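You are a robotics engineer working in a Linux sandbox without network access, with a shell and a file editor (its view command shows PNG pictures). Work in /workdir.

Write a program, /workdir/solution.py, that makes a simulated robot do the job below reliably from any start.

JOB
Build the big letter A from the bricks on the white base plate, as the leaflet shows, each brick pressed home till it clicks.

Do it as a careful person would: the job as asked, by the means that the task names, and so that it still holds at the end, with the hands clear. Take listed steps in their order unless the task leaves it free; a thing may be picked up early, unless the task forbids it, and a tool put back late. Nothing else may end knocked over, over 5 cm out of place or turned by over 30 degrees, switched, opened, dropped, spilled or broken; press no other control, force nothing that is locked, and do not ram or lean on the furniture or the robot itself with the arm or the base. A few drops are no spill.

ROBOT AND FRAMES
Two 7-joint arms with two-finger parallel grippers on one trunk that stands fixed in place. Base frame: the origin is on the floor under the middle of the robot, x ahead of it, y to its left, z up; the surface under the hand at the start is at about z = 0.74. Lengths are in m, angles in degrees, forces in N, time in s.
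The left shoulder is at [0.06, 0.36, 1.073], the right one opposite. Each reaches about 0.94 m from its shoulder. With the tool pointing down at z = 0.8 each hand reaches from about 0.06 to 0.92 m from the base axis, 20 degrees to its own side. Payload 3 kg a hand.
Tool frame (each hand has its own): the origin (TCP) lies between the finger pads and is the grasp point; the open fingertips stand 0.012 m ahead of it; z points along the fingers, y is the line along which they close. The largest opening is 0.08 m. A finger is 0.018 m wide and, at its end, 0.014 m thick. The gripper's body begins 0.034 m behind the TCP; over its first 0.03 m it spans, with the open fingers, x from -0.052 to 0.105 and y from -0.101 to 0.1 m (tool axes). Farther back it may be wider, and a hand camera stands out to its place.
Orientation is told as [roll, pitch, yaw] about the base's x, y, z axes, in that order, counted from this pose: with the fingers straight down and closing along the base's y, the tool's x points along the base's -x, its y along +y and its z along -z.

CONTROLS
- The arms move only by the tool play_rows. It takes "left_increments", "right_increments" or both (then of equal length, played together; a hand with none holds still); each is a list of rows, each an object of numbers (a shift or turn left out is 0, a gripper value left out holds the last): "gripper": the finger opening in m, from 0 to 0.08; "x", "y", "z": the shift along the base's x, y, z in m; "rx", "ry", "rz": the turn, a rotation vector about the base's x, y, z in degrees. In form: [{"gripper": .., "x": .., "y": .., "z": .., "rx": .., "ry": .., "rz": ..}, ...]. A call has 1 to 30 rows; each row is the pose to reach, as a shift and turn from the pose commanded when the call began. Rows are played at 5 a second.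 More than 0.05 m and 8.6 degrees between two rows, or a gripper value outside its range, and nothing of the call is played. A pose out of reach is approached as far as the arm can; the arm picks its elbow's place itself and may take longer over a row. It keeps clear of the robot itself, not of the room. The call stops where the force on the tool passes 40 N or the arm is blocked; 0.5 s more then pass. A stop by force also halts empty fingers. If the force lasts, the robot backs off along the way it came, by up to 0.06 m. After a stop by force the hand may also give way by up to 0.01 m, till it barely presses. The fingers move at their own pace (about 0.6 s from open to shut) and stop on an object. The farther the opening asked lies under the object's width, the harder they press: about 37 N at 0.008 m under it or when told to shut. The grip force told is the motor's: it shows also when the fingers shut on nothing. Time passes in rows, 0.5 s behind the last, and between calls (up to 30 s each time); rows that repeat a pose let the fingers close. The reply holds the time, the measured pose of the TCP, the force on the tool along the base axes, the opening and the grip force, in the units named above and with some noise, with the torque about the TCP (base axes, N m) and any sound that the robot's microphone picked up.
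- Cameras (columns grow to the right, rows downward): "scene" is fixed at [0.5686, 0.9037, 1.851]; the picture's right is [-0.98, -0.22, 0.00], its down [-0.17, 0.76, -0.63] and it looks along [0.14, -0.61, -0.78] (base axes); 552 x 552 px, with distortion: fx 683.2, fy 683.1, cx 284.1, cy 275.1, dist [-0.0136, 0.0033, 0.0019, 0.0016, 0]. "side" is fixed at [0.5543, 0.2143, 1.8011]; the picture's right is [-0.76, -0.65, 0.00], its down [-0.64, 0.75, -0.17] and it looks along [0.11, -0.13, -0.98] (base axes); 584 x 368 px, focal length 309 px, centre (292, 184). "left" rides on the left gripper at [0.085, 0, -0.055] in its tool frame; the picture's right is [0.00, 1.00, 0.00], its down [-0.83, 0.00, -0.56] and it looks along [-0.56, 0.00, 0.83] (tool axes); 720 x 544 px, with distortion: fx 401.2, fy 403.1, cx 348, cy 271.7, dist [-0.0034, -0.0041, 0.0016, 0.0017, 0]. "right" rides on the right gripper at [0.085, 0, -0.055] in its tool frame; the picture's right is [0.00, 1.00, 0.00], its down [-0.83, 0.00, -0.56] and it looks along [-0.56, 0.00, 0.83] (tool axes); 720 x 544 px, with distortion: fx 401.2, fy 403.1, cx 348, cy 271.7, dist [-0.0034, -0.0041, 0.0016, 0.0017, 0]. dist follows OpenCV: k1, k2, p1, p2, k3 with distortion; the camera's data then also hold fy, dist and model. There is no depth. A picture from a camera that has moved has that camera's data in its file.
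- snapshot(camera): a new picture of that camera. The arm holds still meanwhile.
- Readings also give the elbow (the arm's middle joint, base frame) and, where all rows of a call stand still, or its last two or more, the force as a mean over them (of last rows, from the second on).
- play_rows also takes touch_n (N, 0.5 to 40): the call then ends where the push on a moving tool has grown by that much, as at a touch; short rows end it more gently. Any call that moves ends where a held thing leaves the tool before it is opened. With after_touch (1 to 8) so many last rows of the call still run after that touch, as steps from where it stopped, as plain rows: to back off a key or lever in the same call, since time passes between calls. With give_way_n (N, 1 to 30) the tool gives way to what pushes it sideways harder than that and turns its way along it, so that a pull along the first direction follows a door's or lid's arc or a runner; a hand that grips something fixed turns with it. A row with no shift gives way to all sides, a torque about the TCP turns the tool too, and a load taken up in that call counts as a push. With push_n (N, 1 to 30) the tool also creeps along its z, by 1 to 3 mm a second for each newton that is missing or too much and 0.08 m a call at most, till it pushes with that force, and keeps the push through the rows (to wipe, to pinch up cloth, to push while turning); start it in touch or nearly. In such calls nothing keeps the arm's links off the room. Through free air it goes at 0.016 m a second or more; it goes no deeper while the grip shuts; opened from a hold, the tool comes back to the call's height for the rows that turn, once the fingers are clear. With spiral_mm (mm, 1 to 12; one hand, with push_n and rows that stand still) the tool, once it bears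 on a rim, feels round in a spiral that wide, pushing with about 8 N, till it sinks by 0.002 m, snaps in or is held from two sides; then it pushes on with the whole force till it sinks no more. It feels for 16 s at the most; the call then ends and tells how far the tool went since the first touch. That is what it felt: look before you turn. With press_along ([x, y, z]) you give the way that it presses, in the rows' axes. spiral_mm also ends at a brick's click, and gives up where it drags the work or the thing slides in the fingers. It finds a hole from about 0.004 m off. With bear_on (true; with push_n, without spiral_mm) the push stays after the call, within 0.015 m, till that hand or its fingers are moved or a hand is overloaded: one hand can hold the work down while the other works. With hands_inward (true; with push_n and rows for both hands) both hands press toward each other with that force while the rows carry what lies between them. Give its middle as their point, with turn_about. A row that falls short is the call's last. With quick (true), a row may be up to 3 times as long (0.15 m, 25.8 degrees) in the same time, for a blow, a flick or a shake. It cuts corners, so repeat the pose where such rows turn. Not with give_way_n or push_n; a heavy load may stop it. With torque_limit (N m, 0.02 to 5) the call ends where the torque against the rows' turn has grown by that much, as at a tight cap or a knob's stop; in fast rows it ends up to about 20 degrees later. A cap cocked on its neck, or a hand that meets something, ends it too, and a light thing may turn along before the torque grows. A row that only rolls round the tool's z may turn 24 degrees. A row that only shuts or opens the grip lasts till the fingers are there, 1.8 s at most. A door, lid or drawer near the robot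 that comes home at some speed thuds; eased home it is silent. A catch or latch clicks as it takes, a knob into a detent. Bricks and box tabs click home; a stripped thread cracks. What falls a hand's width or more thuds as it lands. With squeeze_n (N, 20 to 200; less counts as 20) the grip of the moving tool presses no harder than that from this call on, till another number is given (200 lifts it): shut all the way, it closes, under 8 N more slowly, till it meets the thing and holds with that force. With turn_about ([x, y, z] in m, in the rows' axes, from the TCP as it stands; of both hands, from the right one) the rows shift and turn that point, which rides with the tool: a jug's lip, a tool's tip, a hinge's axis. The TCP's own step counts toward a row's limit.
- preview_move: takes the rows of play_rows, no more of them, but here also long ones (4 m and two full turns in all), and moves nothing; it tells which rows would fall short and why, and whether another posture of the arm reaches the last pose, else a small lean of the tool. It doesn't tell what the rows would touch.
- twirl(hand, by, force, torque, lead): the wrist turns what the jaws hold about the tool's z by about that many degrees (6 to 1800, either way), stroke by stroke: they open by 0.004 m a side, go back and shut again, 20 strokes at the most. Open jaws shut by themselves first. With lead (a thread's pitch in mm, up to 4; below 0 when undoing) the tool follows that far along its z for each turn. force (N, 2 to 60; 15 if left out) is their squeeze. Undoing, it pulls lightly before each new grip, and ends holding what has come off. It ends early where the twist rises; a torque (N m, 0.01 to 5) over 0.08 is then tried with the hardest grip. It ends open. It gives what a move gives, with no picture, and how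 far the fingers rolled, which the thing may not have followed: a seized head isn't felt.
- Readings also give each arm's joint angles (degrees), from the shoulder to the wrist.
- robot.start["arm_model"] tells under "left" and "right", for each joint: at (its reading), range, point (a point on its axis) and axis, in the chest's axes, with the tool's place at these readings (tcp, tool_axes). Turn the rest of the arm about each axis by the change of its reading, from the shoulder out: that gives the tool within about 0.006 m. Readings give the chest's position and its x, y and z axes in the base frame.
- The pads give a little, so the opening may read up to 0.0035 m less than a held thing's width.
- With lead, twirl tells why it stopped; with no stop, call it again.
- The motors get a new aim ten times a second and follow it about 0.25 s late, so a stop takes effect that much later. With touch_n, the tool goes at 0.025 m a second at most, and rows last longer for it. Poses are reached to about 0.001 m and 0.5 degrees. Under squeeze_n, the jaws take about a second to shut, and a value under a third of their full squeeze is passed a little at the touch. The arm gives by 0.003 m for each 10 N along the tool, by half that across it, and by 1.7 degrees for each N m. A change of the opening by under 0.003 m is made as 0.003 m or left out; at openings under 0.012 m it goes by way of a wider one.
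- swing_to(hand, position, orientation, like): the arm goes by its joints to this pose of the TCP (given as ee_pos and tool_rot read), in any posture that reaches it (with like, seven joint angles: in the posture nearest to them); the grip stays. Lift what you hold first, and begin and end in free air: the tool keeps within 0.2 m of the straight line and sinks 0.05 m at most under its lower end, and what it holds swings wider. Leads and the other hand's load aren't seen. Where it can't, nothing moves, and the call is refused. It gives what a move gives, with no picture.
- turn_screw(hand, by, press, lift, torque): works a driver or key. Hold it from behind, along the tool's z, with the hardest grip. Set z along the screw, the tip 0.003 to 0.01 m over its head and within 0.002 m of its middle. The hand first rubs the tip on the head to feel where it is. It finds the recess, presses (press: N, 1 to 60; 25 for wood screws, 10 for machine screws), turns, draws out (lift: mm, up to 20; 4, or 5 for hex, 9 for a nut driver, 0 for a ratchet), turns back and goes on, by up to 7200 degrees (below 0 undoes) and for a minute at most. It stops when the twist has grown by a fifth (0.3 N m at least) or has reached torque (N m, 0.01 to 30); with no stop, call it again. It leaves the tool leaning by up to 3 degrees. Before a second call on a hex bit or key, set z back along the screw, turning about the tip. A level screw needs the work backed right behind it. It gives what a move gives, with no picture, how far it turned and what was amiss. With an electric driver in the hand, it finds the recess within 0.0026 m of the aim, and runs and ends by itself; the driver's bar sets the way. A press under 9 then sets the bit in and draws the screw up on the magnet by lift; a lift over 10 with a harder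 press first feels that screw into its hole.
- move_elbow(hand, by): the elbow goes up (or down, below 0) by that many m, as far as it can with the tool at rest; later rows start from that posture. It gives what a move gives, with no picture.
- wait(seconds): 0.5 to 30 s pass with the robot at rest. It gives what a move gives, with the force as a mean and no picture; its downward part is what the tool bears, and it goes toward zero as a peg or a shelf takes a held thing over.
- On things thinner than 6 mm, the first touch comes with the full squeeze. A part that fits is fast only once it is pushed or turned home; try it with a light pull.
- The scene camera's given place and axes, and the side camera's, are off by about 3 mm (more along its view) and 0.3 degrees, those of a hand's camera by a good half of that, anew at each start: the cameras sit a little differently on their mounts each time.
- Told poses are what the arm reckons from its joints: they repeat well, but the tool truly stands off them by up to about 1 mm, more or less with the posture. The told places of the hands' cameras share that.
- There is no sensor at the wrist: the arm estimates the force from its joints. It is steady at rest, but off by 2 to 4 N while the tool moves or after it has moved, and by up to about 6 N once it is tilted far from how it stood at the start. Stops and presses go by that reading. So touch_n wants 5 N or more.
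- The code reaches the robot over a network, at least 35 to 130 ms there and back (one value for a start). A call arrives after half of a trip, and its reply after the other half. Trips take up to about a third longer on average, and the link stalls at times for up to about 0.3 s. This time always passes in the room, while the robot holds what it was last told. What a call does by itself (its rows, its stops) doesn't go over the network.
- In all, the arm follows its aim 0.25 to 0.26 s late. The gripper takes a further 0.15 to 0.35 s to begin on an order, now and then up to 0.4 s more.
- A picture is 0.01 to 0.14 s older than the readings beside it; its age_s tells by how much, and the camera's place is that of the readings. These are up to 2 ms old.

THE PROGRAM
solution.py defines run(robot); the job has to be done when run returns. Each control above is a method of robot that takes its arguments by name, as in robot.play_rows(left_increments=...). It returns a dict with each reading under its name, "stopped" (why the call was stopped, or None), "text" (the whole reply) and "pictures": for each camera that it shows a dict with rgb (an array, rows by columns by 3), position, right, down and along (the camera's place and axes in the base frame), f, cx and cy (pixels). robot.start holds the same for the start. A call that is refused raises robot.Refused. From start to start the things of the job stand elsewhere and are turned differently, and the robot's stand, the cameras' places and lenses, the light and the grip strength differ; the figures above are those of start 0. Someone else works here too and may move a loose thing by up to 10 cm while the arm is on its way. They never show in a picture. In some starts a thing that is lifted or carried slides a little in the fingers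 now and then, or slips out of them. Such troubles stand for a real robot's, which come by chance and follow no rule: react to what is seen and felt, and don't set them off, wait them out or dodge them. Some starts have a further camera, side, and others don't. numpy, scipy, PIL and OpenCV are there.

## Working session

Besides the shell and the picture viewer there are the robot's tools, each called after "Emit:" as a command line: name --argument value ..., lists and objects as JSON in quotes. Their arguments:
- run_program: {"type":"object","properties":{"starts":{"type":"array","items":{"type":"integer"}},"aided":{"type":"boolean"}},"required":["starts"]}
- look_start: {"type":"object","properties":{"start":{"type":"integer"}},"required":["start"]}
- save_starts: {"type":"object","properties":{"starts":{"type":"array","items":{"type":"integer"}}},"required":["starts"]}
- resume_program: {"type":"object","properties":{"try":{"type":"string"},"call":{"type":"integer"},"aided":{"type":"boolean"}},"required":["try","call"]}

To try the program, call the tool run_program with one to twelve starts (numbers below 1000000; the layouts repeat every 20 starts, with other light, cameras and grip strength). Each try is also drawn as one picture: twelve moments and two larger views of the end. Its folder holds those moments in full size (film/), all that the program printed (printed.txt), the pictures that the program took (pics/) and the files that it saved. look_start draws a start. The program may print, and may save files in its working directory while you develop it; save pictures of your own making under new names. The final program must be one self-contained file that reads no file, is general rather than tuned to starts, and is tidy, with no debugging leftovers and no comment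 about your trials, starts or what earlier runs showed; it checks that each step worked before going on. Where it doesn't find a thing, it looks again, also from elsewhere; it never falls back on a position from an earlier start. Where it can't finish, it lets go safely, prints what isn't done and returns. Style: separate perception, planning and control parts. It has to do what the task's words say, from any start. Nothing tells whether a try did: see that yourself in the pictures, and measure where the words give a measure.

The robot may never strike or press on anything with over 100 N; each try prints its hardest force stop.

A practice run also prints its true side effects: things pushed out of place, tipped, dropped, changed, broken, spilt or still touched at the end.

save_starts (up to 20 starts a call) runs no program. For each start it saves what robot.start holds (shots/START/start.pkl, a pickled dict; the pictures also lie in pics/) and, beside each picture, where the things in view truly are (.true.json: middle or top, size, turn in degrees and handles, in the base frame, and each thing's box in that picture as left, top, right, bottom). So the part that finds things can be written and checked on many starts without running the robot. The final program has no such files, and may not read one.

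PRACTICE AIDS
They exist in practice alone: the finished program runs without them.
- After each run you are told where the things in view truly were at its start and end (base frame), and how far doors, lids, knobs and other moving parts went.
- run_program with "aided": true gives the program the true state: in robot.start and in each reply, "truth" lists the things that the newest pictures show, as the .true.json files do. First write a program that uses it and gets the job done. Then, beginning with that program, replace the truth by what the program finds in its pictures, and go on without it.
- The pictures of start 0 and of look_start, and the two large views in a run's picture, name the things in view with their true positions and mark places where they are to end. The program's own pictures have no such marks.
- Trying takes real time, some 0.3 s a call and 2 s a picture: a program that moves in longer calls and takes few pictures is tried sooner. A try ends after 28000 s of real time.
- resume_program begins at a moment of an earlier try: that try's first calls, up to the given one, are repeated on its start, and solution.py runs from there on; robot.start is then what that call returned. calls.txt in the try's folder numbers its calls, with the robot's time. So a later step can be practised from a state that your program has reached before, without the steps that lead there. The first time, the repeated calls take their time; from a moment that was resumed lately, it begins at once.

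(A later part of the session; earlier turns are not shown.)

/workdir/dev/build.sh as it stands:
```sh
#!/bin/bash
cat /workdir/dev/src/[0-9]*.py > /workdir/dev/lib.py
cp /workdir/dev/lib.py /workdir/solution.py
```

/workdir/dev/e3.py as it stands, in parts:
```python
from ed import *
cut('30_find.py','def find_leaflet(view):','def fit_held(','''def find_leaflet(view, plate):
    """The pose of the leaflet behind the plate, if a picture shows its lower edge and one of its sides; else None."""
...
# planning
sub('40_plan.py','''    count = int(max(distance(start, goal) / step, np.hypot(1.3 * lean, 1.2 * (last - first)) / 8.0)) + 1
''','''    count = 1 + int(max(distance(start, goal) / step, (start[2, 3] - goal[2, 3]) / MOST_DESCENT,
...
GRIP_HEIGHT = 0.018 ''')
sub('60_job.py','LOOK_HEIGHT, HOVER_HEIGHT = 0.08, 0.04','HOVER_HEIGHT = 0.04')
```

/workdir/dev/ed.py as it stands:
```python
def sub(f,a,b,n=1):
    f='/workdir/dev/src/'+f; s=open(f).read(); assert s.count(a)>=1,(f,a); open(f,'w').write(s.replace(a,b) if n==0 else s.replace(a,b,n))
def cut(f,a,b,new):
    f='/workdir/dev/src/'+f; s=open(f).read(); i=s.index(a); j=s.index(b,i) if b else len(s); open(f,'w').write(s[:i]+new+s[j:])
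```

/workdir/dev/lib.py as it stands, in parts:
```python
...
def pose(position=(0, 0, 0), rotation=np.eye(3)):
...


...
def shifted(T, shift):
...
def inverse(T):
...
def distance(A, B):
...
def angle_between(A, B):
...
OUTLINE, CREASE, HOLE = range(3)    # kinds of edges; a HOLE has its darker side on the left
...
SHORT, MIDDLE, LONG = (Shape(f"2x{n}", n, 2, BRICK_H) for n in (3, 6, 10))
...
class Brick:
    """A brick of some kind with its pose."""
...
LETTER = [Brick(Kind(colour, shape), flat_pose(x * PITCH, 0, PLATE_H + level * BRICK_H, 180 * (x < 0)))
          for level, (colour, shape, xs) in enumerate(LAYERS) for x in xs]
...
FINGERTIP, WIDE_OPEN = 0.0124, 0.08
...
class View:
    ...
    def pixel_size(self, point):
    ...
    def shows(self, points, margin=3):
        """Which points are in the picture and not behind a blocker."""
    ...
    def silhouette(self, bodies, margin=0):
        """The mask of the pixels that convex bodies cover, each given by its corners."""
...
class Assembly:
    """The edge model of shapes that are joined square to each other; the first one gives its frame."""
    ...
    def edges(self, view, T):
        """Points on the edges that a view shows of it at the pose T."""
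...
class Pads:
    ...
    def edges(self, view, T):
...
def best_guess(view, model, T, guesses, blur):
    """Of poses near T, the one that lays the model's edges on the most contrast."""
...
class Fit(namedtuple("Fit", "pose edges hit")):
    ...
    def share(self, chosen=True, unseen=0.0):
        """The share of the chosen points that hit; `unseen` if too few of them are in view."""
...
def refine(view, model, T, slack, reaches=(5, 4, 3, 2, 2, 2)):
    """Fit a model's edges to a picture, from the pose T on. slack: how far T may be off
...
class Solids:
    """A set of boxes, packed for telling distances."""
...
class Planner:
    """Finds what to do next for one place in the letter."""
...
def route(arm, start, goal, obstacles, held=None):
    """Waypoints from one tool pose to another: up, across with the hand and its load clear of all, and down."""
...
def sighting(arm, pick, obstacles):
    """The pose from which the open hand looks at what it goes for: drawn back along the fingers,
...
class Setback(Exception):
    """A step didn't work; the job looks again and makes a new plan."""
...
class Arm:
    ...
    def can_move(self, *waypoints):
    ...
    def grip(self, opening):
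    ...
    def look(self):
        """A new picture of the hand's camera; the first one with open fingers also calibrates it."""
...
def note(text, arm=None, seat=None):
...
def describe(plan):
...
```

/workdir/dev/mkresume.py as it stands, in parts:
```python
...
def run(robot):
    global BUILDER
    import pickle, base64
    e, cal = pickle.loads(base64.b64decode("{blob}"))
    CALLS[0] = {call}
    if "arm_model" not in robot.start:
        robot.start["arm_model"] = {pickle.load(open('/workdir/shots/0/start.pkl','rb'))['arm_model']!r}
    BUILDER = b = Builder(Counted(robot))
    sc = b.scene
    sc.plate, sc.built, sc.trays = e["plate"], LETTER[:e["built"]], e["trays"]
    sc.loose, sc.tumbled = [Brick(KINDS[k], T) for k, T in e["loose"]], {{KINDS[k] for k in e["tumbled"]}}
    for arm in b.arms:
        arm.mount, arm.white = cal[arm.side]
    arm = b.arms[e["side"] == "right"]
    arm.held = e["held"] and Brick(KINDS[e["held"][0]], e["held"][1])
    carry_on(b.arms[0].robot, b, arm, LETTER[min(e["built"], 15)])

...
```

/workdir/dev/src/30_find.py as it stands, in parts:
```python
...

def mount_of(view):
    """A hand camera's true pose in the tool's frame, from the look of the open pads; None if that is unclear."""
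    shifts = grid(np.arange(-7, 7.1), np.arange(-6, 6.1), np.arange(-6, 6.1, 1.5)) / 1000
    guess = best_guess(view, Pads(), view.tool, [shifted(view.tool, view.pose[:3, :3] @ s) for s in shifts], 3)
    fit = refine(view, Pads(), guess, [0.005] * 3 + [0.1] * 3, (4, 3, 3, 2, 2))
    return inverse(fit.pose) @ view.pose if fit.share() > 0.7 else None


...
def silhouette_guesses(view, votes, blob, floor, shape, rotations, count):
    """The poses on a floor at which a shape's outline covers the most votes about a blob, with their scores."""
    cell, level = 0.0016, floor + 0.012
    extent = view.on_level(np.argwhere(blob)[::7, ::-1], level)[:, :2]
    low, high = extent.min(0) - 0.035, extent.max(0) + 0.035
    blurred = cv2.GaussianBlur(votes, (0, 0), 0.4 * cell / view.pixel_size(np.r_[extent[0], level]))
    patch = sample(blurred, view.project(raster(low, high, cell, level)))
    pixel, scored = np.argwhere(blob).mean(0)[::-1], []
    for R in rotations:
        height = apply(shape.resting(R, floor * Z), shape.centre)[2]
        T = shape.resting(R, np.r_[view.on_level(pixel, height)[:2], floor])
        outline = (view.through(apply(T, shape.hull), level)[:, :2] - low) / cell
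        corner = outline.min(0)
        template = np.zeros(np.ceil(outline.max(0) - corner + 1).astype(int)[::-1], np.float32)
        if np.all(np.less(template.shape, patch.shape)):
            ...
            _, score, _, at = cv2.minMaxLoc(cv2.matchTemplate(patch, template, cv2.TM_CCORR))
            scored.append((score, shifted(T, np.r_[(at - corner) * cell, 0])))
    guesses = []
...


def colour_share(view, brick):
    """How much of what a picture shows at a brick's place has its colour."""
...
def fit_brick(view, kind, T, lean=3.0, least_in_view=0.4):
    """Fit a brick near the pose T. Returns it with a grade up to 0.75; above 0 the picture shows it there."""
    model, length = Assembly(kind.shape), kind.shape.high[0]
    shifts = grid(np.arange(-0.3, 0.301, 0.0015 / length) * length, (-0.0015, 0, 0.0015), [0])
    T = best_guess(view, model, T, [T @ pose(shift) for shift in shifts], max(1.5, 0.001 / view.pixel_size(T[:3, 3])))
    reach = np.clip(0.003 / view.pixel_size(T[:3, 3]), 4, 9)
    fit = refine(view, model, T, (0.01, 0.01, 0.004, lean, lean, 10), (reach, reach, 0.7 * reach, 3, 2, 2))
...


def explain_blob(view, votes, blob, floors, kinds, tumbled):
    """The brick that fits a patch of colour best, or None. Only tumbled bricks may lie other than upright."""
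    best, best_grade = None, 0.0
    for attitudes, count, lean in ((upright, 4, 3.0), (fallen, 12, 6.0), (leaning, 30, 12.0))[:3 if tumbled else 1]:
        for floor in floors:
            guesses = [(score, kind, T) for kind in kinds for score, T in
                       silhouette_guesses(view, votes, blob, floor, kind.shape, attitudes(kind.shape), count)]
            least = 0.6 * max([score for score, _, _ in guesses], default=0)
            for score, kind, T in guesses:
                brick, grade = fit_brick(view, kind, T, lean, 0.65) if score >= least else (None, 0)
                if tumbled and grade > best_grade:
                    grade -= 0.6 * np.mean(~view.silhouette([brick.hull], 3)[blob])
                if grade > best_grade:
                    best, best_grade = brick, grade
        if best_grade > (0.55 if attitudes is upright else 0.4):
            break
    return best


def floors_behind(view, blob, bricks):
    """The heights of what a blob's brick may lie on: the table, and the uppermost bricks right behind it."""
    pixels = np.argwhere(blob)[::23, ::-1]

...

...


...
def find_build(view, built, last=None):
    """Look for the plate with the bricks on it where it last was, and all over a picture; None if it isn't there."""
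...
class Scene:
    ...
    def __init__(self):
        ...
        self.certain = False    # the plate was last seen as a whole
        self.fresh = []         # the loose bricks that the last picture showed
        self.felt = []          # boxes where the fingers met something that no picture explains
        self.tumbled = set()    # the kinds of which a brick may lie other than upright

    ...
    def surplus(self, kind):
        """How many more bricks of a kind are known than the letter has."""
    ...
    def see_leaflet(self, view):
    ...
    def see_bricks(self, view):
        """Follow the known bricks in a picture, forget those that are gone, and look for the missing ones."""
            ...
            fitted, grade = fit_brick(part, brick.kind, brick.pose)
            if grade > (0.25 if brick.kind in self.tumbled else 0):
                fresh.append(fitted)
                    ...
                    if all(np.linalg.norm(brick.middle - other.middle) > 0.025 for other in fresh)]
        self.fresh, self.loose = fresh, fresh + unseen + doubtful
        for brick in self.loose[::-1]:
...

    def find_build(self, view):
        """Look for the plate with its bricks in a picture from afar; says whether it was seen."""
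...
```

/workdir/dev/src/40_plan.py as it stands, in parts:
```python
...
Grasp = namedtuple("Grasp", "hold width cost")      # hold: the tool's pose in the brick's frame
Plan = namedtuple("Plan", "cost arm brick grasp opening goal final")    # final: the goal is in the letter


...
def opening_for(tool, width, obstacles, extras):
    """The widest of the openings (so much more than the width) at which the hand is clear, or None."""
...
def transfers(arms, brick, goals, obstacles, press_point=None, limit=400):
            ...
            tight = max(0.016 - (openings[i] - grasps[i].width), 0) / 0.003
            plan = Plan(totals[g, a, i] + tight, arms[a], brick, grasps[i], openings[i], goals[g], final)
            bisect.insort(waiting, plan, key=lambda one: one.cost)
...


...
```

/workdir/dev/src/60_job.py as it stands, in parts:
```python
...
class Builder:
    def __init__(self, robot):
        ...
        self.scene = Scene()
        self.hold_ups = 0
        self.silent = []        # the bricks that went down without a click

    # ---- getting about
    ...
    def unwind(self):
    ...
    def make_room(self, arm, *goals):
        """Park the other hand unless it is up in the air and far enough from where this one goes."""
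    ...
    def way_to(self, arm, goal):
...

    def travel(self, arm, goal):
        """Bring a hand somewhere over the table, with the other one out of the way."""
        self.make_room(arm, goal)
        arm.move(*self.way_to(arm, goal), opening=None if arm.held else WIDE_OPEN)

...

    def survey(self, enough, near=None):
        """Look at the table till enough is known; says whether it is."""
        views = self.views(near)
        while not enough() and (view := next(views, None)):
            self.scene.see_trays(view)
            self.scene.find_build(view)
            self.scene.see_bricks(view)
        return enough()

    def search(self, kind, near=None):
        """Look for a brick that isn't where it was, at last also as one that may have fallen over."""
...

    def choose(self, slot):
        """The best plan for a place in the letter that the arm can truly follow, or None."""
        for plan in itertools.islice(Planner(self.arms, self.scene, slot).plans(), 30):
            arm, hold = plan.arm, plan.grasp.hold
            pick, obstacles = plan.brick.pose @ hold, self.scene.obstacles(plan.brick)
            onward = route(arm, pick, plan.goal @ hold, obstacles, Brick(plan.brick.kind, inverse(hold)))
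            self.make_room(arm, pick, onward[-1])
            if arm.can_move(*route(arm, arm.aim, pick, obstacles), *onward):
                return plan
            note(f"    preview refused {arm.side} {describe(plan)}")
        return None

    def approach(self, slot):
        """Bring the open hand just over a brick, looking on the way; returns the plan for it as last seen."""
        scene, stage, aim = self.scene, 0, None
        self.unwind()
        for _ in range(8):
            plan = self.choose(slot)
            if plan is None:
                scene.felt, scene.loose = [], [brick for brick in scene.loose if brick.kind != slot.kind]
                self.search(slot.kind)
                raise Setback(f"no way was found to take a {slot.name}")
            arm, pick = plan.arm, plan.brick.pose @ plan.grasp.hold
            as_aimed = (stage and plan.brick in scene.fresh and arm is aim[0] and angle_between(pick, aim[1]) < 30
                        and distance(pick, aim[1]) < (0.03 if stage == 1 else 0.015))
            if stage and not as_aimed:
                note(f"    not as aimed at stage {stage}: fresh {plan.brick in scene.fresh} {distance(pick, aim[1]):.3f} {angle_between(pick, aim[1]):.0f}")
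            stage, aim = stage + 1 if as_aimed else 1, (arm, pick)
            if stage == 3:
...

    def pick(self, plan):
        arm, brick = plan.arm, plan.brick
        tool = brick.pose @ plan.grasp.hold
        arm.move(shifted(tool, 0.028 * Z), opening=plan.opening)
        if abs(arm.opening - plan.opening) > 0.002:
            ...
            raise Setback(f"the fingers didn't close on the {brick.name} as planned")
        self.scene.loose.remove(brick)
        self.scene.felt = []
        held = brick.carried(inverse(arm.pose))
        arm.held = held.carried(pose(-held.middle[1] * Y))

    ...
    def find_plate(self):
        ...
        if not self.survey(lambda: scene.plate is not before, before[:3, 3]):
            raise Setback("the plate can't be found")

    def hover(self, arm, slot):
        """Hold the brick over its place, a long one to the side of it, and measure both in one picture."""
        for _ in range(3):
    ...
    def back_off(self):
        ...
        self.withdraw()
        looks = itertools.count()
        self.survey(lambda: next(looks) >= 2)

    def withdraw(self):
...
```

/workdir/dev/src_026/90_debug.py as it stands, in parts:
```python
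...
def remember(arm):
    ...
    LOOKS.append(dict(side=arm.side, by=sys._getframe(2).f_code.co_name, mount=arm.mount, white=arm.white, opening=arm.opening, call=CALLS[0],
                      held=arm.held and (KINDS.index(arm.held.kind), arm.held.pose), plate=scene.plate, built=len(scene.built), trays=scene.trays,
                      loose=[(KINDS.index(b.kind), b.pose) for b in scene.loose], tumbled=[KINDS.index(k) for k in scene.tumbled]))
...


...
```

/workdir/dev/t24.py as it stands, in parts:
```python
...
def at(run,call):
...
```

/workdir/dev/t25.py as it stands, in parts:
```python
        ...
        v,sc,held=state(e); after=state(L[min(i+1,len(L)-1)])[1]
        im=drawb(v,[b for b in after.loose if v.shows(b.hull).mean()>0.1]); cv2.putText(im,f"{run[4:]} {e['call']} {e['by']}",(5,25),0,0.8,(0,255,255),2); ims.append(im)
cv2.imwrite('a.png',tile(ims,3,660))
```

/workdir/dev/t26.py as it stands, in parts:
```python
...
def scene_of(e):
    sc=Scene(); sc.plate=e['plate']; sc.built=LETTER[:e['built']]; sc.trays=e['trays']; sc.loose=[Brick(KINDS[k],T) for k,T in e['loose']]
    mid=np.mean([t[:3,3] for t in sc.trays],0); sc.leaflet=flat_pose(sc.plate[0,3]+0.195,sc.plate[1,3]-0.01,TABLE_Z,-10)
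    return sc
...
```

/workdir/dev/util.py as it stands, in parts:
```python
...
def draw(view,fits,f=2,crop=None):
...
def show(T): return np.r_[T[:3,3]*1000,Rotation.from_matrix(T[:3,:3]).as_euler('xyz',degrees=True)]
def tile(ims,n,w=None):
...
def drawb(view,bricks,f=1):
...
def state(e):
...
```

```bash
cd /workdir; grep -v "^    \(ready\|above\|pressed\|eased\|after\|touch\)" runs/026_start42/notes.txt | awk '/DROPPED yellow/{f=1} f' | cut -c1-230 | head -70
```

```text
[224] DROPPED yellow 2x10 brick in ['hover', 'travel', 'move'] row 11/16 at [0.6315, 0.1692, 0.8706]
[227]     STOP the held thing left the tool
[227] SETBACK the yellow 2x10 brick slipped out of the fingers
[227]     lost at [0.631 0.169 0.906]
[229]     view left [0.57 0.17 1.04] missing ['yellow2x10']
[230]     find_build 0.91 [-0.3 -0.4 -0.5]
[230]     found [(array([0.667, 0.219, 0.771]), array([ 0.21, -0.07, -0.97]))]
[237] yellow 2x10 brick: left LAY cost 6.6 open 0.056 hold [0. 0. 6.] from [0.669 0.218 0.774] tilt 24 to [0.65  0.112 0.82 ] tilt 54 up [1. 0. 0.]
    laid               [ 0.3 -0.2  0.4] [-0.  -0.2 -0.2] [-1.8 -2.1 -1.1] stop
[246]     wound left [90.6, 62.2, -62.0, 126.7, 10.5, -5.4, -113.3]
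[249]     unwinding left [69.3, 28.3, -110.1, 130.4, 30.2, 63.5, -22.9] True
[250]     unwound [-33.1, -8.7, -1.9, 131.8, -0.4, 56.9, 0.2]
[252]     short 9.6 3.4 sp_force: 0.0
right_joint angles: [-49.6, -9.1, 14.2, 132.1, 2.6, 56.6, -2.0]
right_elbow: [0.0942, -0.3689, 1.3979]
left joints allow a turn about the tool's z of: [80.0, -250.0]
chest position: [-0.0001, -0.0002, 1.0731]
chest axes: [[1.0, -0.0001, 0.0001], [0.0001, 1.0, 0.0], [-0.0001, 0.0, 1.0]]
[252] SETBACK the left arm was held up: it fell short
[255]     short 34.0 0.1 h: 0.0441
right_grasp_force: 0.1
right_joint angles: [-49.5, -9.1, 14.1, 132.0, 2.6, 56.6, -2.0]
right_elbow: [0.094, -0.3689, 1.3981]
left joints allow a turn about the tool's z of: [90.0, -250.0]
chest position: [0.0, -0.0002, 1.0731]
chest axes: [[1.0, 0.0, 0.0], [0.0, 1.0, 0.0], [0.0, 0.0, 1.0]]
[257]     view left [0.5  0.27 1.08] missing ['pinksloped 2x2']
[258]     find_build 0.91 [ 0.1  0.4 -0.3]
[260]     short 1.6 0.4 
[260]     view right [ 0.5  -0.27  1.08] missing []
[261]     find_build 0.93 [-2.6  0.1  1.3]
[266]     not as aimed at stage 1: fresh False 0.000 0
[268]     target gone
[269]     unwinding right [-129.2, 45.6, 105.8, 128.3, -45.6, 73.6, 33.7] True
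[270]     unwound [-34.0, -8.8, -0.9, 131.9, -0.4, 56.9, 0.3]
[272]     view left [0.55 0.15 1.04] missing ['yellow2x10']
[273]     find_build 0.9 [ 2.6 -0.1 -1.4]
[276]     target gone
[278]     view left [0.56 0.13 1.04] missing ['yellow2x10']
[279]     find_build 0.95 [-0.1 -0.1  0.3]
[282]     target gone
[284]     view left [0.57 0.11 1.04] missing ['yellow2x10']
[285]     find_build 0.95 [ 0.1 -0.1  0.1]
[289]     not as aimed at stage 1: fresh False 0.000 0
[292]     not as aimed at stage 1: fresh False 0.000 0
[295]     not as aimed at stage 1: fresh False 0.000 0
[297] SETBACK no yellow 2x10 brick could be seen well enough
[297]     wound left [-63.2, 43.9, 85.3, 144.0, -130.3, 43.7, 104.5]
[299]     unwinding left [-126.4, 51.6, 105.8, 127.7, -50.7, 78.1, 37.6] True
[300]     unwound [-34.5, -8.7, -0.5, 131.9, -0.1, 56.8, -0.2]
[301]     left hand would fall short: row 26, 27, 28, 29, 30 (row 26: joint 2, 7 at its end (1 is at the shoulder); short by 0.003 m and 4.0 degrees; another posture of the arm reaches the last pose)
[301]     preview refused left left LAY cost 14.0 open 0.056 hold [-72.   0.  18.] from [0.616 0.118 0.902] tilt 50 to [0.391 0.153 0.758] tilt 54 up [0. 0. 1.]
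[305]     left hand would fall short: row 15, 16, 17, 18, 19, 20, 21, 22, 23, 24, 25, 26, 27, 28, 29, 30 (row 15: joint 6 at its end (1 is at the shoulder); short by 0.003 m and 3.0 degrees; another posture of 
[305]     preview refused left left LAY cost 11.6 open 0.056 hold [-72.   0.  18.] from [0.616 0.118 0.902] tilt 50 to [0.391 0.153 0.758] tilt 54 up [0. 0. 1.]
[306]     not as aimed at stage 1: fresh False 0.000 0
[309]     not as aimed at stage 1: fresh False 0.000 0
[312]     left hand would fall short: row 15, 16, 17, 18, 19, 20, 21, 22, 23, 24, 25, 26, 27, 28, 29, 30 (row 15: joint 6 at its end (1 is at the shoulder); short by 0.003 m and 3.0 degrees; another posture of 
[312]     preview refused left left LAY cost 11.6 open 0.056 hold [-72.   0.  18.] from [0.616 0.118 0.902] tilt 50 to [0.391 0.153 0.758] tilt 54 up [0. 0. 1.]
[313]     not as aimed at stage 1: fresh False 0.000 0
[316]     not as aimed at stage 1: fresh False 0.000 0
[319]     not as aimed at stage 1: fresh False 0.000 0
[322]     not as aimed at stage 1: fresh False 0.000 0
[325]     not as aimed at stage 1: fresh False 0.000 0
[327] SETBACK no yellow 2x10 brick could be seen well enough
[327]     wound left [88.7, 24.8, -60.4, 153.6, -0.2, -32.7, 26.4]
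[328]     left hand would fall short: row 5, 6, 7, 8, 9, 10, 11, 12, 13 (row 5: joint 1, 3 at its end (1 is at the shoulder); short by 0.041 m and 6.0 degrees; another posture of the arm reaches the last pose)
[329]     unwinding left [142.6, 16.5, -112.0, 153.8, 14.7, -14.8, 6.6] False
[330]     unwound [-32.1, -8.7, -2.9, 131.9, -0.5, 56.8, 0.0]
[331]     left hand would fall short: row 26, 27, 28, 29, 30 (row 26: joint 2, 7 at its end (1 is at the shoulder); short by 0.003 m and 4.0 degrees; another posture of the arm reaches the last pose)
[331]     preview refused left left LAY cost 14.0 open 0.056 hold [-72.   0.  18.] from [0.616 0.118 0.902] tilt 50 to [0.391 0.153 0.758] tilt 54 up [0. 0. 1.]
```

```bash
cd /workdir/dev; cat > e4.py <<'EOF'
from ed import *
cut('60_job.py','    def choose(self, slot):','    def pick(self, plan):','''    def choose(self, slot):
        """The best plan for a place in the letter that hasn't failed and that the arm can truly follow, or None."""
        plans = Planner(self.arms, self.scene, slot).plans()
        untried = (plan for plan in plans if not any(plan.resembles(other, 0.006, 12) for other in self.failed))
        for plan in itertools.islice(untried, 30):
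            arm, hold, obstacles = plan.arm, plan.grasp.hold, self.scene.obstacles(plan.brick)
            onward = route(arm, plan.pick, plan.goal @ hold, obstacles, Brick(plan.brick.kind, inverse(hold)))
            self.make_room(arm, plan.pick, onward[-1])
            if arm.can_move(*route(arm, arm.aim, plan.pick, obstacles), *onward):
                return plan
            note(f"    preview refused {arm.side} {describe(plan)}")
        return None

    def sight(self, plan):
        """Look at a plan's brick on the way to it; says whether it is there. A picture that shows
        its colour but not its edges won't do, unless others were no better."""
        arm, scene = plan.arm, self.scene
        place = sighting(arm, plan.pick, Solids(scene.obstacles()))
        if not arm.can_move(*self.way_to(arm, place)):
            return False
        self.travel(arm, place)
        if self.see_again(arm, plan.brick) and plan.brick in scene.loose and len(self.failed) < 3:
            note("    not made out")
            scene.loose.remove(plan.brick)
            self.search(plan.brick.kind, plan.brick.middle)
        return plan.brick in scene.loose or ...

''')
EOF
echo skip
```

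```text
skip
```

```bash
cd /workdir/dev; cat > e4.py <<'EOF'
from ed import *
cut('60_job.py','    def choose(self, slot):','    def pick(self, plan):','''    def choose(self, slot):
        """The best plan for a place in the letter that hasn't failed and that the arm can truly follow, or None."""
        plans = Planner(self.arms, self.scene, slot).plans()
        untried = (plan for plan in plans if not any(plan.resembles(other, 0.006, 12) for other in self.failed))
        for plan in itertools.islice(untried, 30):
            arm, hold, obstacles = plan.arm, plan.grasp.hold, self.scene.obstacles(plan.brick)
            onward = route(arm, plan.pick, plan.goal @ hold, obstacles, Brick(plan.brick.kind, inverse(hold)))
            self.make_room(arm, plan.pick, onward[-1])
            if arm.can_move(*route(arm, arm.aim, plan.pick, obstacles), *onward):
                return plan
            note(f"    preview refused {arm.side} {describe(plan)}")
        return None

    def close_in(self, plan, first):
        """Go for a plan's brick, first part of the way, then to just over it, and look; says whether it is there."""
        arm, brick, scene = plan.arm, plan.brick, self.scene
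        obstacles = Solids(scene.obstacles())
        place = sighting(arm, plan.pick, obstacles) if first else shifted(plan.pick, 0.032 * Z)
        if first and not arm.can_move(*self.way_to(arm, place)):
            return False
        if opening_for(place, WIDE_OPEN, obstacles, [0]):
            self.travel(arm, place, WIDE_OPEN if first else max(plan.opening, 0.06))
        else:
            arm.grip(plan.opening)
            self.travel(arm, place, plan.opening)
        known = scene.surplus(brick.kind)
        scene.see_bricks(arm.look())
        if first and brick in scene.loose and len(self.failed) < 3:     # its edges weren't made out
            note("    not made out")
            scene.loose.remove(brick)
        if scene.surplus(brick.kind) >= known:
            return True
        note("    target gone")
        self.search(brick.kind, brick.middle)
        return False

    def approach(self, slot):
        """Bring the open hand just over a brick, and return a plan for it that has stood through two looks."""
        scene, looks, last = self.scene, 0, None
        self.unwind()
        for _ in range(8):
            plan = self.choose(slot)
            if plan is None:
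                self.failed, scene.felt = [], []
                scene.loose = [brick for brick in scene.loose if brick.kind != slot.kind]
                self.search(slot.kind)
                raise Setback(f"no way was found to take a {slot.name}")
            if looks and not plan.resembles(last, 0.03 / looks, 30):
                note(f"    not as aimed after {looks}: {distance(plan.pick, last.pick):.3f} {angle_between(plan.pick, last.pick):.0f}")
                looks = 0
            self.failed.append(plan)    # unless it goes well
            if looks == 2:
                return plan
            if self.close_in(plan, first=not looks):
                looks, last = looks + 1, self.failed.pop()
            else:
                looks = 0
        raise Setback(f"no {slot.name} could be seen well enough")

''')
sub('60_job.py','''        arm, brick = plan.arm, plan.brick
        tool = brick.pose @ plan.grasp.hold
''','''        arm, brick, tool = plan.arm, plan.brick, plan.pick
''')
sub('60_job.py','''        self.scene.loose.remove(brick)
        self.scene.felt = []
''','''        self.scene.loose.remove(brick)
        self.failed, self.scene.felt = [], []
''')
sub('60_job.py','''    def travel(self, arm, goal):''','''    def travel(self, arm, goal, opening=WIDE_OPEN):''')
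sub('60_job.py','opening=None if arm.held else WIDE_OPEN)','opening=None if arm.held else opening)')
sub('60_job.py','''        self.hold_ups = 0
''','''        self.hold_ups = 0
        self.failed = []        # the plans that came to nothing since a brick was last taken
''')
sub('60_job.py','''            self.scene.find_build(view)
            self.scene.see_bricks(view)
        return enough()
''','''            self.scene.find_build(view)
            self.scene.see_leaflet(view)
            self.scene.see_bricks(view)
        return enough()
''')
sub('60_job.py','''    def survey(self, enough, near=None):
        """Look at the table till enough is known; says whether it is."""
        views = self.views(near)
''','''    def survey(self, enough, near=None, most=None):
        """Look at the table till enough is known, in so many pictures at most; says whether it is."""
        views = itertools.islice(self.views(near), most)
''')
sub('60_job.py','''        looks = itertools.count()
        self.survey(lambda: next(looks) >= 2)
''','''        self.survey(lambda: False, most=2)
''')
sub('60_job.py','''            raise Setback("the plate can't be found")
        return True
''','''            raise Setback("the plate can't be found")
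        self.survey(lambda: scene.leaflet is not None, scene.plate[:3, 3], most=3)
        return True
''')
sub('40_plan.py','''Plan = namedtuple("Plan", "cost arm brick grasp opening goal final")    # final: the goal is in the letter
''','''

class Plan(namedtuple("Plan", "cost arm brick grasp pick opening goal final")):
    """How to take a brick to a goal pose. pick: the tool's pose as it takes it; final: the goal is in the letter."""

    def resembles(self, other, shift, angle):
        return (self.arm is other.arm and distance(self.pick, other.pick) < shift
                and angle_between(self.pick, other.pick) < angle)
''')
sub('40_plan.py','grasps[i], openings[i], goals[g], final)','grasps[i], picks[i], openings[i], goals[g], final)')
sub('30_find.py','''        self.fresh = []         # the loose bricks that the last picture showed
''','')
sub('30_find.py','self.fresh, self.loose = fresh, fresh + unseen + doubtful','self.loose = fresh + unseen + doubtful')
sub('90_debug.py','trays=scene.trays,','trays=scene.trays, leaflet=scene.leaflet,')
EOF
python e4.py; bash build.sh
sed -i "s/sc.trays=e\['trays'\]; sc.loose/sc.trays=e['trays']; sc.leaflet=e.get('leaflet'); sc.loose/" util.py
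sed -i 's/sc.plate, sc.built, sc.trays = e\["plate"\], LETTER\[:e\["built"\]\], e\["trays"\]/sc.plate, sc.built, sc.trays, sc.leaflet = e["plate"], LETTER[:e["built"]], e["trays"], e.get("leaflet")/' mkresume.py
sed -i 's/sc.leaflet=flat_pose(sc.plate\[0,3\]+0.195,sc.plate\[1,3\]-0.01,TABLE_Z,-10)/sc.leaflet=flat_pose(sc.plate[0,3]+0.195,sc.plate[1,3]-0.01,TABLE_Z,-5)@LEAFLET_STAND/' t26.py
cat > t28.py <<'EOF'
"""t28.py RUN:call,call ... : forget the tumbled kinds and look for them anew in these pictures -> a.png"""
from util import *
import time
ims=[]
for arg in sys.argv[1:]:
    run,calls=arg.split(':'); L=looks(run)
    for c in map(int,calls.split(',')):
        e=next(e for e in L if e['call']>=c); v,sc,held=state(e)
        kind=LETTER[e['built']].kind
        sc.tumbled={kind}; sc.loose=[b for b in sc.loose if b.kind!=kind]
        t=time.process_time(); sc.see_bricks(v)
        print(run,e['call'],[(np.round(b.middle*1000),np.round(b.pose[2,:3],2),round(fit_brick(v,kind,b.pose)[1],2)) for b in sc.loose if b.kind==kind],round(time.process_time()-t,1),flush=True)
        im=drawb(v,[b for b in sc.loose if v.shows(b.hull).mean()>0.1]); cv2.putText(im,f"{run[4:]} {e['call']} {e['by']}",(5,25),0,0.8,(0,255,255),2); ims.append(im)
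cv2.imwrite('a.png',tile(ims,3,660))
EOF
export OMP_NUM_THREADS=1 OPENBLAS_NUM_THREADS=1; grep -n "DROPPED\|view \|found" ../runs/026_start41/notes.txt | tail -12 | cut -c1-200; timeout 550 python t28.py 026_start42:258,261,266,268,273,276,279,285,289
```

```text
10:[25] DROPPED blue 2x3 brick in ['hover', 'travel', 'move'] row 7/9 at [0.5895, -0.0308, 0.8017]
14:[30]     view right [ 0.53 -0.03  1.04] missing ['blue2x3']
16:[31]     found [(array([ 0.476, -0.147,  0.755]), array([-0.,  0.,  1.])), (array([ 0.588, -0.05 ,  0.753]), array([-0.04,  0.02,  1.  ])), (array([0.571, 0.46 , 0.754]), array([-0.01,  0.02,  1.  
52:[116] DROPPED orange 2x3 brick in ['build_in', 'set_on', 'move'] row 3/3 at [0.7227, 0.1089, 0.7934]
58:[123]     view left [0.66 0.11 1.04] missing ['orange2x3']
60:[124]     found [(array([0.722, 0.108, 0.777]), array([-0.01, -0.02,  1.  ])), (array([ 0.574, -0.301,  0.754]), array([ 0.  , -0.01,  1.  ])), (array([ 0.657, -0.296,  0.755]), array([-0.01,  0.  
92:[208] DROPPED green 2x3 brick in ['build_in', 'set_on', 'move'] row 3/3 at [0.6109, 0.0464, 0.8295]
96:[213]     view left [0.55 0.05 1.04] missing ['green2x3']
98:[214]     found [(array([0.629, 0.307, 0.754]), array([-0.,  0.,  1.])), (array([0.611, 0.045, 0.816]), array([-0.02,  0.03,  1.  ]))]
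124:[276] DROPPED yellow 2x10 brick in ['build_in', 'set_on', 'move'] row 4/4 at [0.6587, 0.0734, 0.8481]
128:[281]     view left [0.6  0.07 1.04] missing ['yellow2x10']
130:[282]     found [(array([0.727, 0.092, 0.788]), array([-0.36, -0.31,  0.88]))]
026_start42 258 [(array([617., 147., 840.]), array([-0.87,  0.49,  0.01]), np.float64(0.38))] 2.2
026_start42 261 [] 0.2
026_start42 268 [] 0.0
026_start42 268 [] 0.0
026_start42 273 [(array([655., 115., 819.]), array([-1.,  0., -0.]), np.float64(0.65))] 1.4
026_start42 276 [] 4.1
026_start42 279 [(array([643., 111., 836.]), array([-1., -0.,  0.]), np.float64(0.23))] 3.6
026_start42 285 [(array([653., 114., 822.]), array([-1., -0.,  0.]), np.float64(0.67))] 1.4
026_start42 291 [] 0.0
```

View /workdir/dev/a.png

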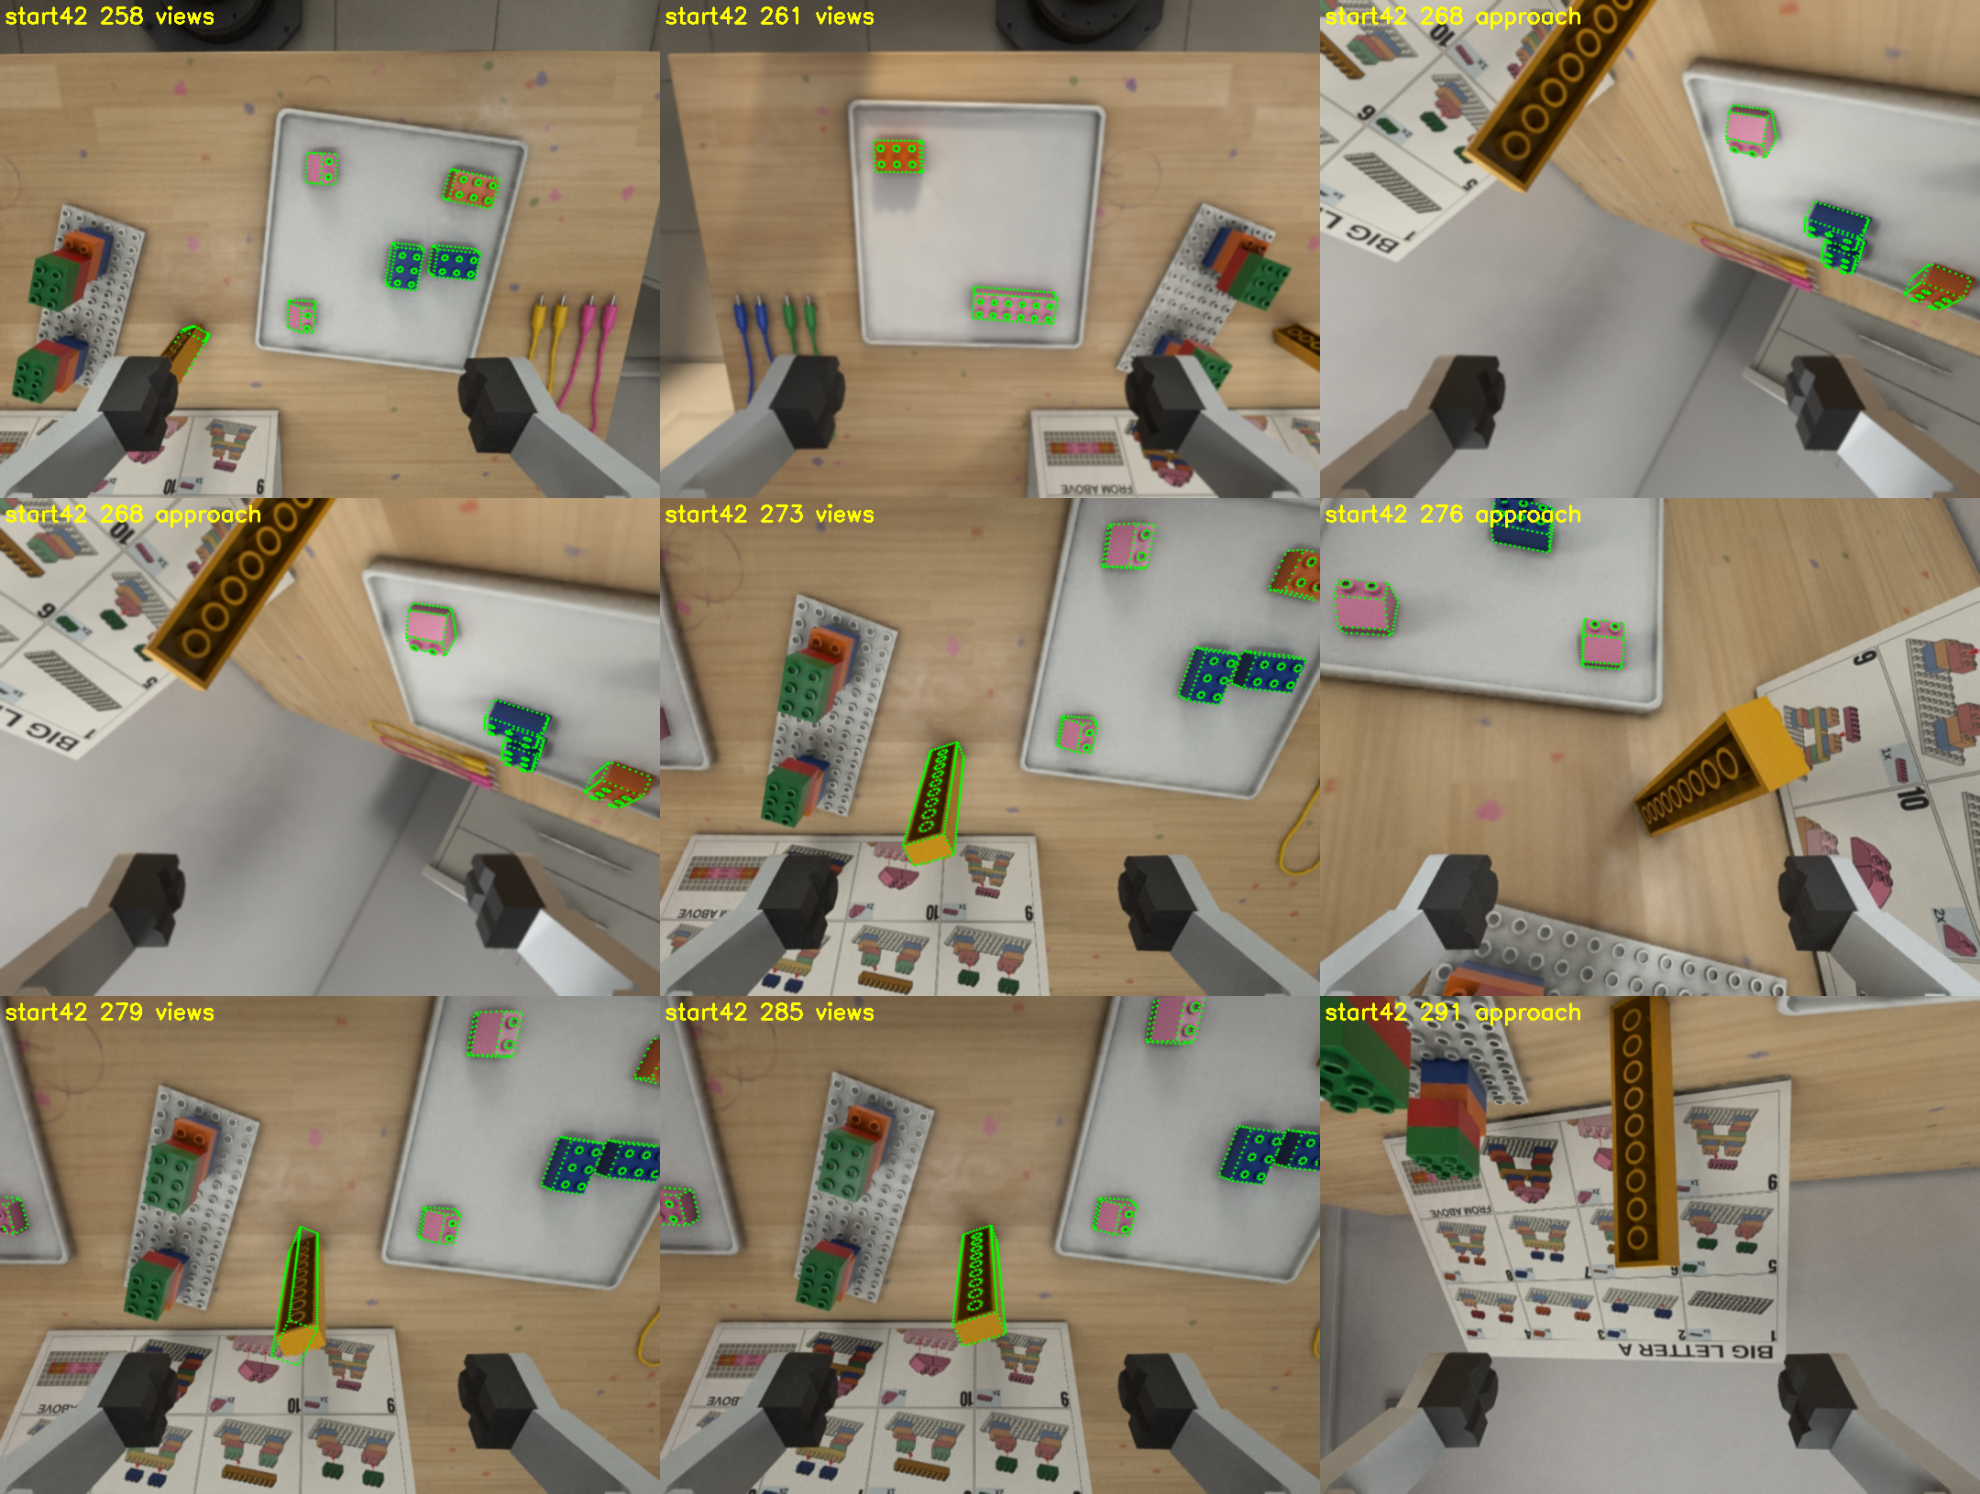

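```bash
cd /workdir/dev; cat > e5.py <<'EOF'
from ed import *
cut('30_find.py','def explain_blob(','def floors_behind(','''def explain_blob(view, votes, blob, floors, kinds, tumbled):
    """The brick that fits a patch of colour best, or None. Only tumbled bricks may lie other than upright;
    as they have so many poses, they must fit better, cover the patch, and rest on a floor."""
    best, best_grade = None, TUMBLED_GRADE * tumbled
    for attitudes, count, lean in ((upright, 4, 3.0), (fallen, 30, 6.0), (leaning, 30, 12.0))[:3 if tumbled else 1]:
        for floor in floors:
            guesses = [(score, kind, T) for kind in kinds for score, T in
                       silhouette_guesses(view, votes, blob, floor, kind.shape, attitudes(kind.shape), count)]
            least = 0.6 * max([score for score, _, _ in guesses], default=0)
            for score, kind, T in guesses:
                brick, grade = fit_brick(view, kind, T, lean, 0.65) if score >= least else (None, 0)
                if tumbled and grade > best_grade:
                    grade -= 0.6 * np.mean(~view.silhouette([brick.hull], 3)[blob])
                    grade -= max(abs(brick.foot - floor) - 0.008, 0) / 0.03
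                if grade > best_grade:
                    best, best_grade = brick, grade
        if best_grade > (0.55 if attitudes is upright else 0.45):
            break
    return best


''')
sub('30_find.py','''def mount_of(view):''','''TUMBLED_GRADE = 0.22    # the least grade of fit for a brick that may have fallen over


def mount_of(view):''')
sub('30_find.py','if grade > (0.25 if brick.kind in self.tumbled else 0):','if grade > TUMBLED_GRADE * (brick.kind in self.tumbled):')
EOF
python e5.py; bash build.sh; export OMP_NUM_THREADS=1 OPENBLAS_NUM_THREADS=1
cat > t29.py <<'EOF'
from t24 import *
e,v,sc,h=at('026_start42',291); T=[b for b in sc.loose if b.shape is LONG][0].pose
e,v,sc,h=at('026_start42',285); sc.tumbled={LETTER[8].kind}; sc.loose=[]; sc.see_bricks(v); T=[b for b in sc.loose if b.shape is LONG][0].pose
ims=[]
for c in (258,273,276,279,291):
    e,v,sc,h=at('026_start42',c); b,g=fit_brick(v,LETTER[8].kind,T)
    fit=refine(v,Assembly(LONG),b.pose,[.001]*3+[1]*3,(2,2))
    print(c,round(g,2),fit.share(fit.edges.kinds!=HOLE),fit.share(fit.edges.kinds==HOLE),colour_share(v,b),show(b.pose))
    m=np.zeros_like(v.rgb); m[v.masks['yellow']]=(0,255,255); m[v.masks['orange']]=(0,100,255); ims+=[draw(v,[fit],1),m.astype(np.uint8)]
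cv2.imwrite('b.png',tile(ims,4,480))
EOF
python t29.py; timeout 500 python t28.py 026_start42:230,258,273,276,279,285 026_start41:282,285,288
```

```text
258 0.17 0.7735849056603774 0.0 1.0 [645.31 111.37 818.74 -68.01  89.44 -42.29]
273 0.64 0.8961748633879781 1.0 1.0 [646.04 111.35 818.51 134.39  89.81 154.38]
276 0.65 0.9354838709677419 1.0 0.965625 [646.12 111.23 819.48  33.04  89.75  53.23]
279 0.67 0.9180327868852459 1.0 1.0 [ 645.8   111.2   818.87  161.96   89.89 -177.81]
291 0.6 0.8228346456692913 1.0 0.9993714644877436 [645.96 110.86 819.23 149.79  89.55 169.71]
026_start42 230 [(array([667., 219., 771.]), array([ 0.21, -0.07, -0.97]), np.float64(0.71))] 6.1
026_start42 258 [] 2.6
026_start42 273 [(array([655., 115., 819.]), array([-1.,  0., -0.]), np.float64(0.65))] 2.0
026_start42 276 [] 5.1
026_start42 279 [] 4.5
026_start42 285 [(array([653., 114., 822.]), array([-1., -0.,  0.]), np.float64(0.67))] 1.9
026_start41 282 [] 9.6
026_start41 285 [] 12.9
026_start41 288 [] 13.0
```

View /workdir/dev/b.png

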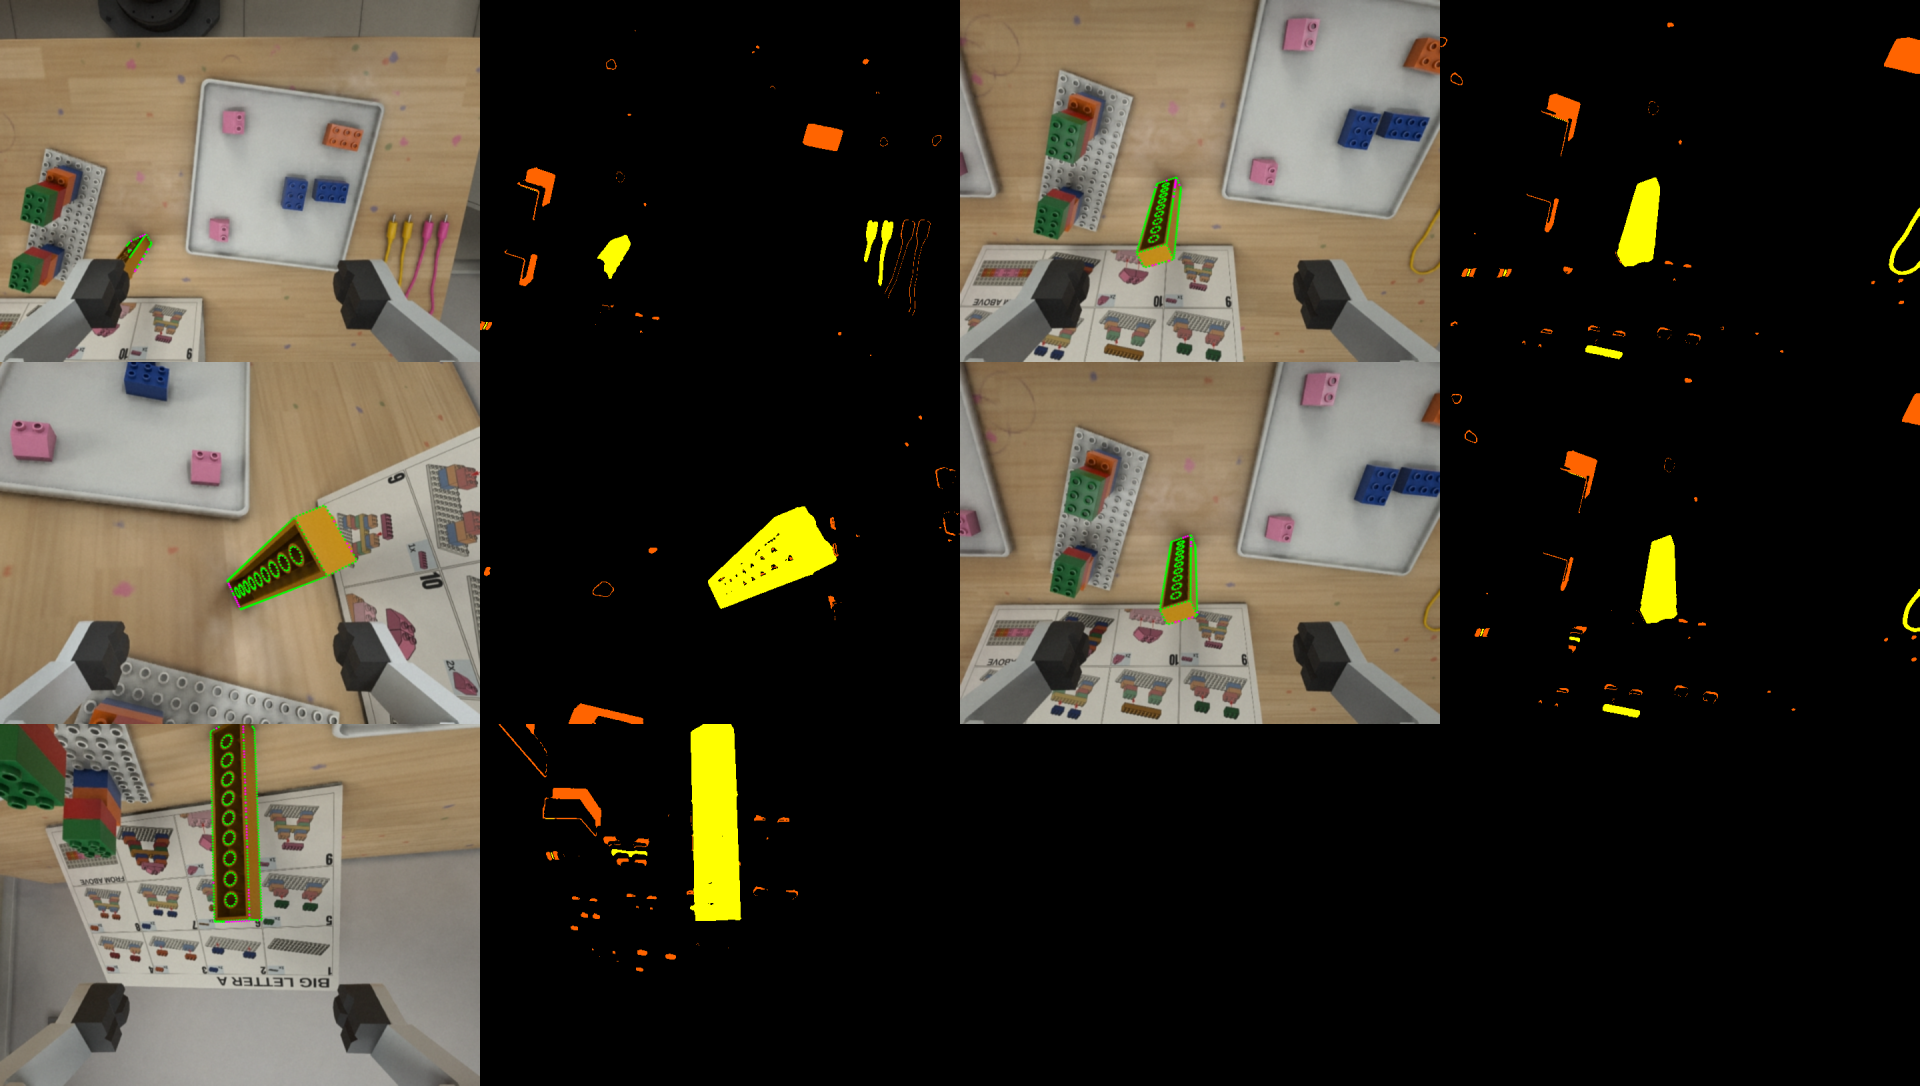

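```bash
cd /workdir/dev; cat > e6.py <<'EOF'
from ed import *
sub('30_find.py','''            scored.append((score, shifted(T, np.r_[(at - corner) * cell, 0])))''','''            scored.append((score, shifted(T, np.r_[(at - corner) * cell, 0] * (view.eye[2] - height) / (view.eye[2] - level))))''')
sub('30_find.py','''(-0.0015, 0, 0.0015), [0])
    T = best_guess(view, model, T, [T @ pose(shift) for shift in shifts], max(1.5, 0.001 / view.pixel_size(T[:3, 3])))''','''(-0.0015, 0, 0.0015), [0])
    guesses = [shifted(T, shift) for shift in shifts @ T[:3, :3].T * (1, 1, 0)]
    T = best_guess(view, model, T, guesses, max(1.5, 0.001 / view.pixel_size(T[:3, 3])))''')
EOF
python e6.py; bash build.sh; export OMP_NUM_THREADS=1 OPENBLAS_NUM_THREADS=1; timeout 500 python t28.py 026_start42:230,258,273,276,279,285 026_start41:282,285,288
```

```text
026_start42 230 [(array([667., 219., 771.]), array([ 0.21, -0.07, -0.97]), np.float64(0.71))] 5.9
026_start42 258 [(array([626., 141., 821.]), array([-0.87,  0.49,  0.01]), np.float64(0.4))] 2.7
026_start42 273 [(array([654., 115., 822.]), array([-1.  , -0.  ,  0.01]), np.float64(0.37))] 4.7
026_start42 276 [] 5.3
026_start42 279 [(array([656., 114., 818.]), array([-1.,  0., -0.]), np.float64(0.38))] 4.3
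026_start42 285 [(array([654., 114., 817.]), array([-1.  ,  0.  , -0.01]), np.float64(0.69))] 4.3
026_start41 282 [] 9.6
026_start41 285 [] 13.4
026_start41 288 [] 12.8
```

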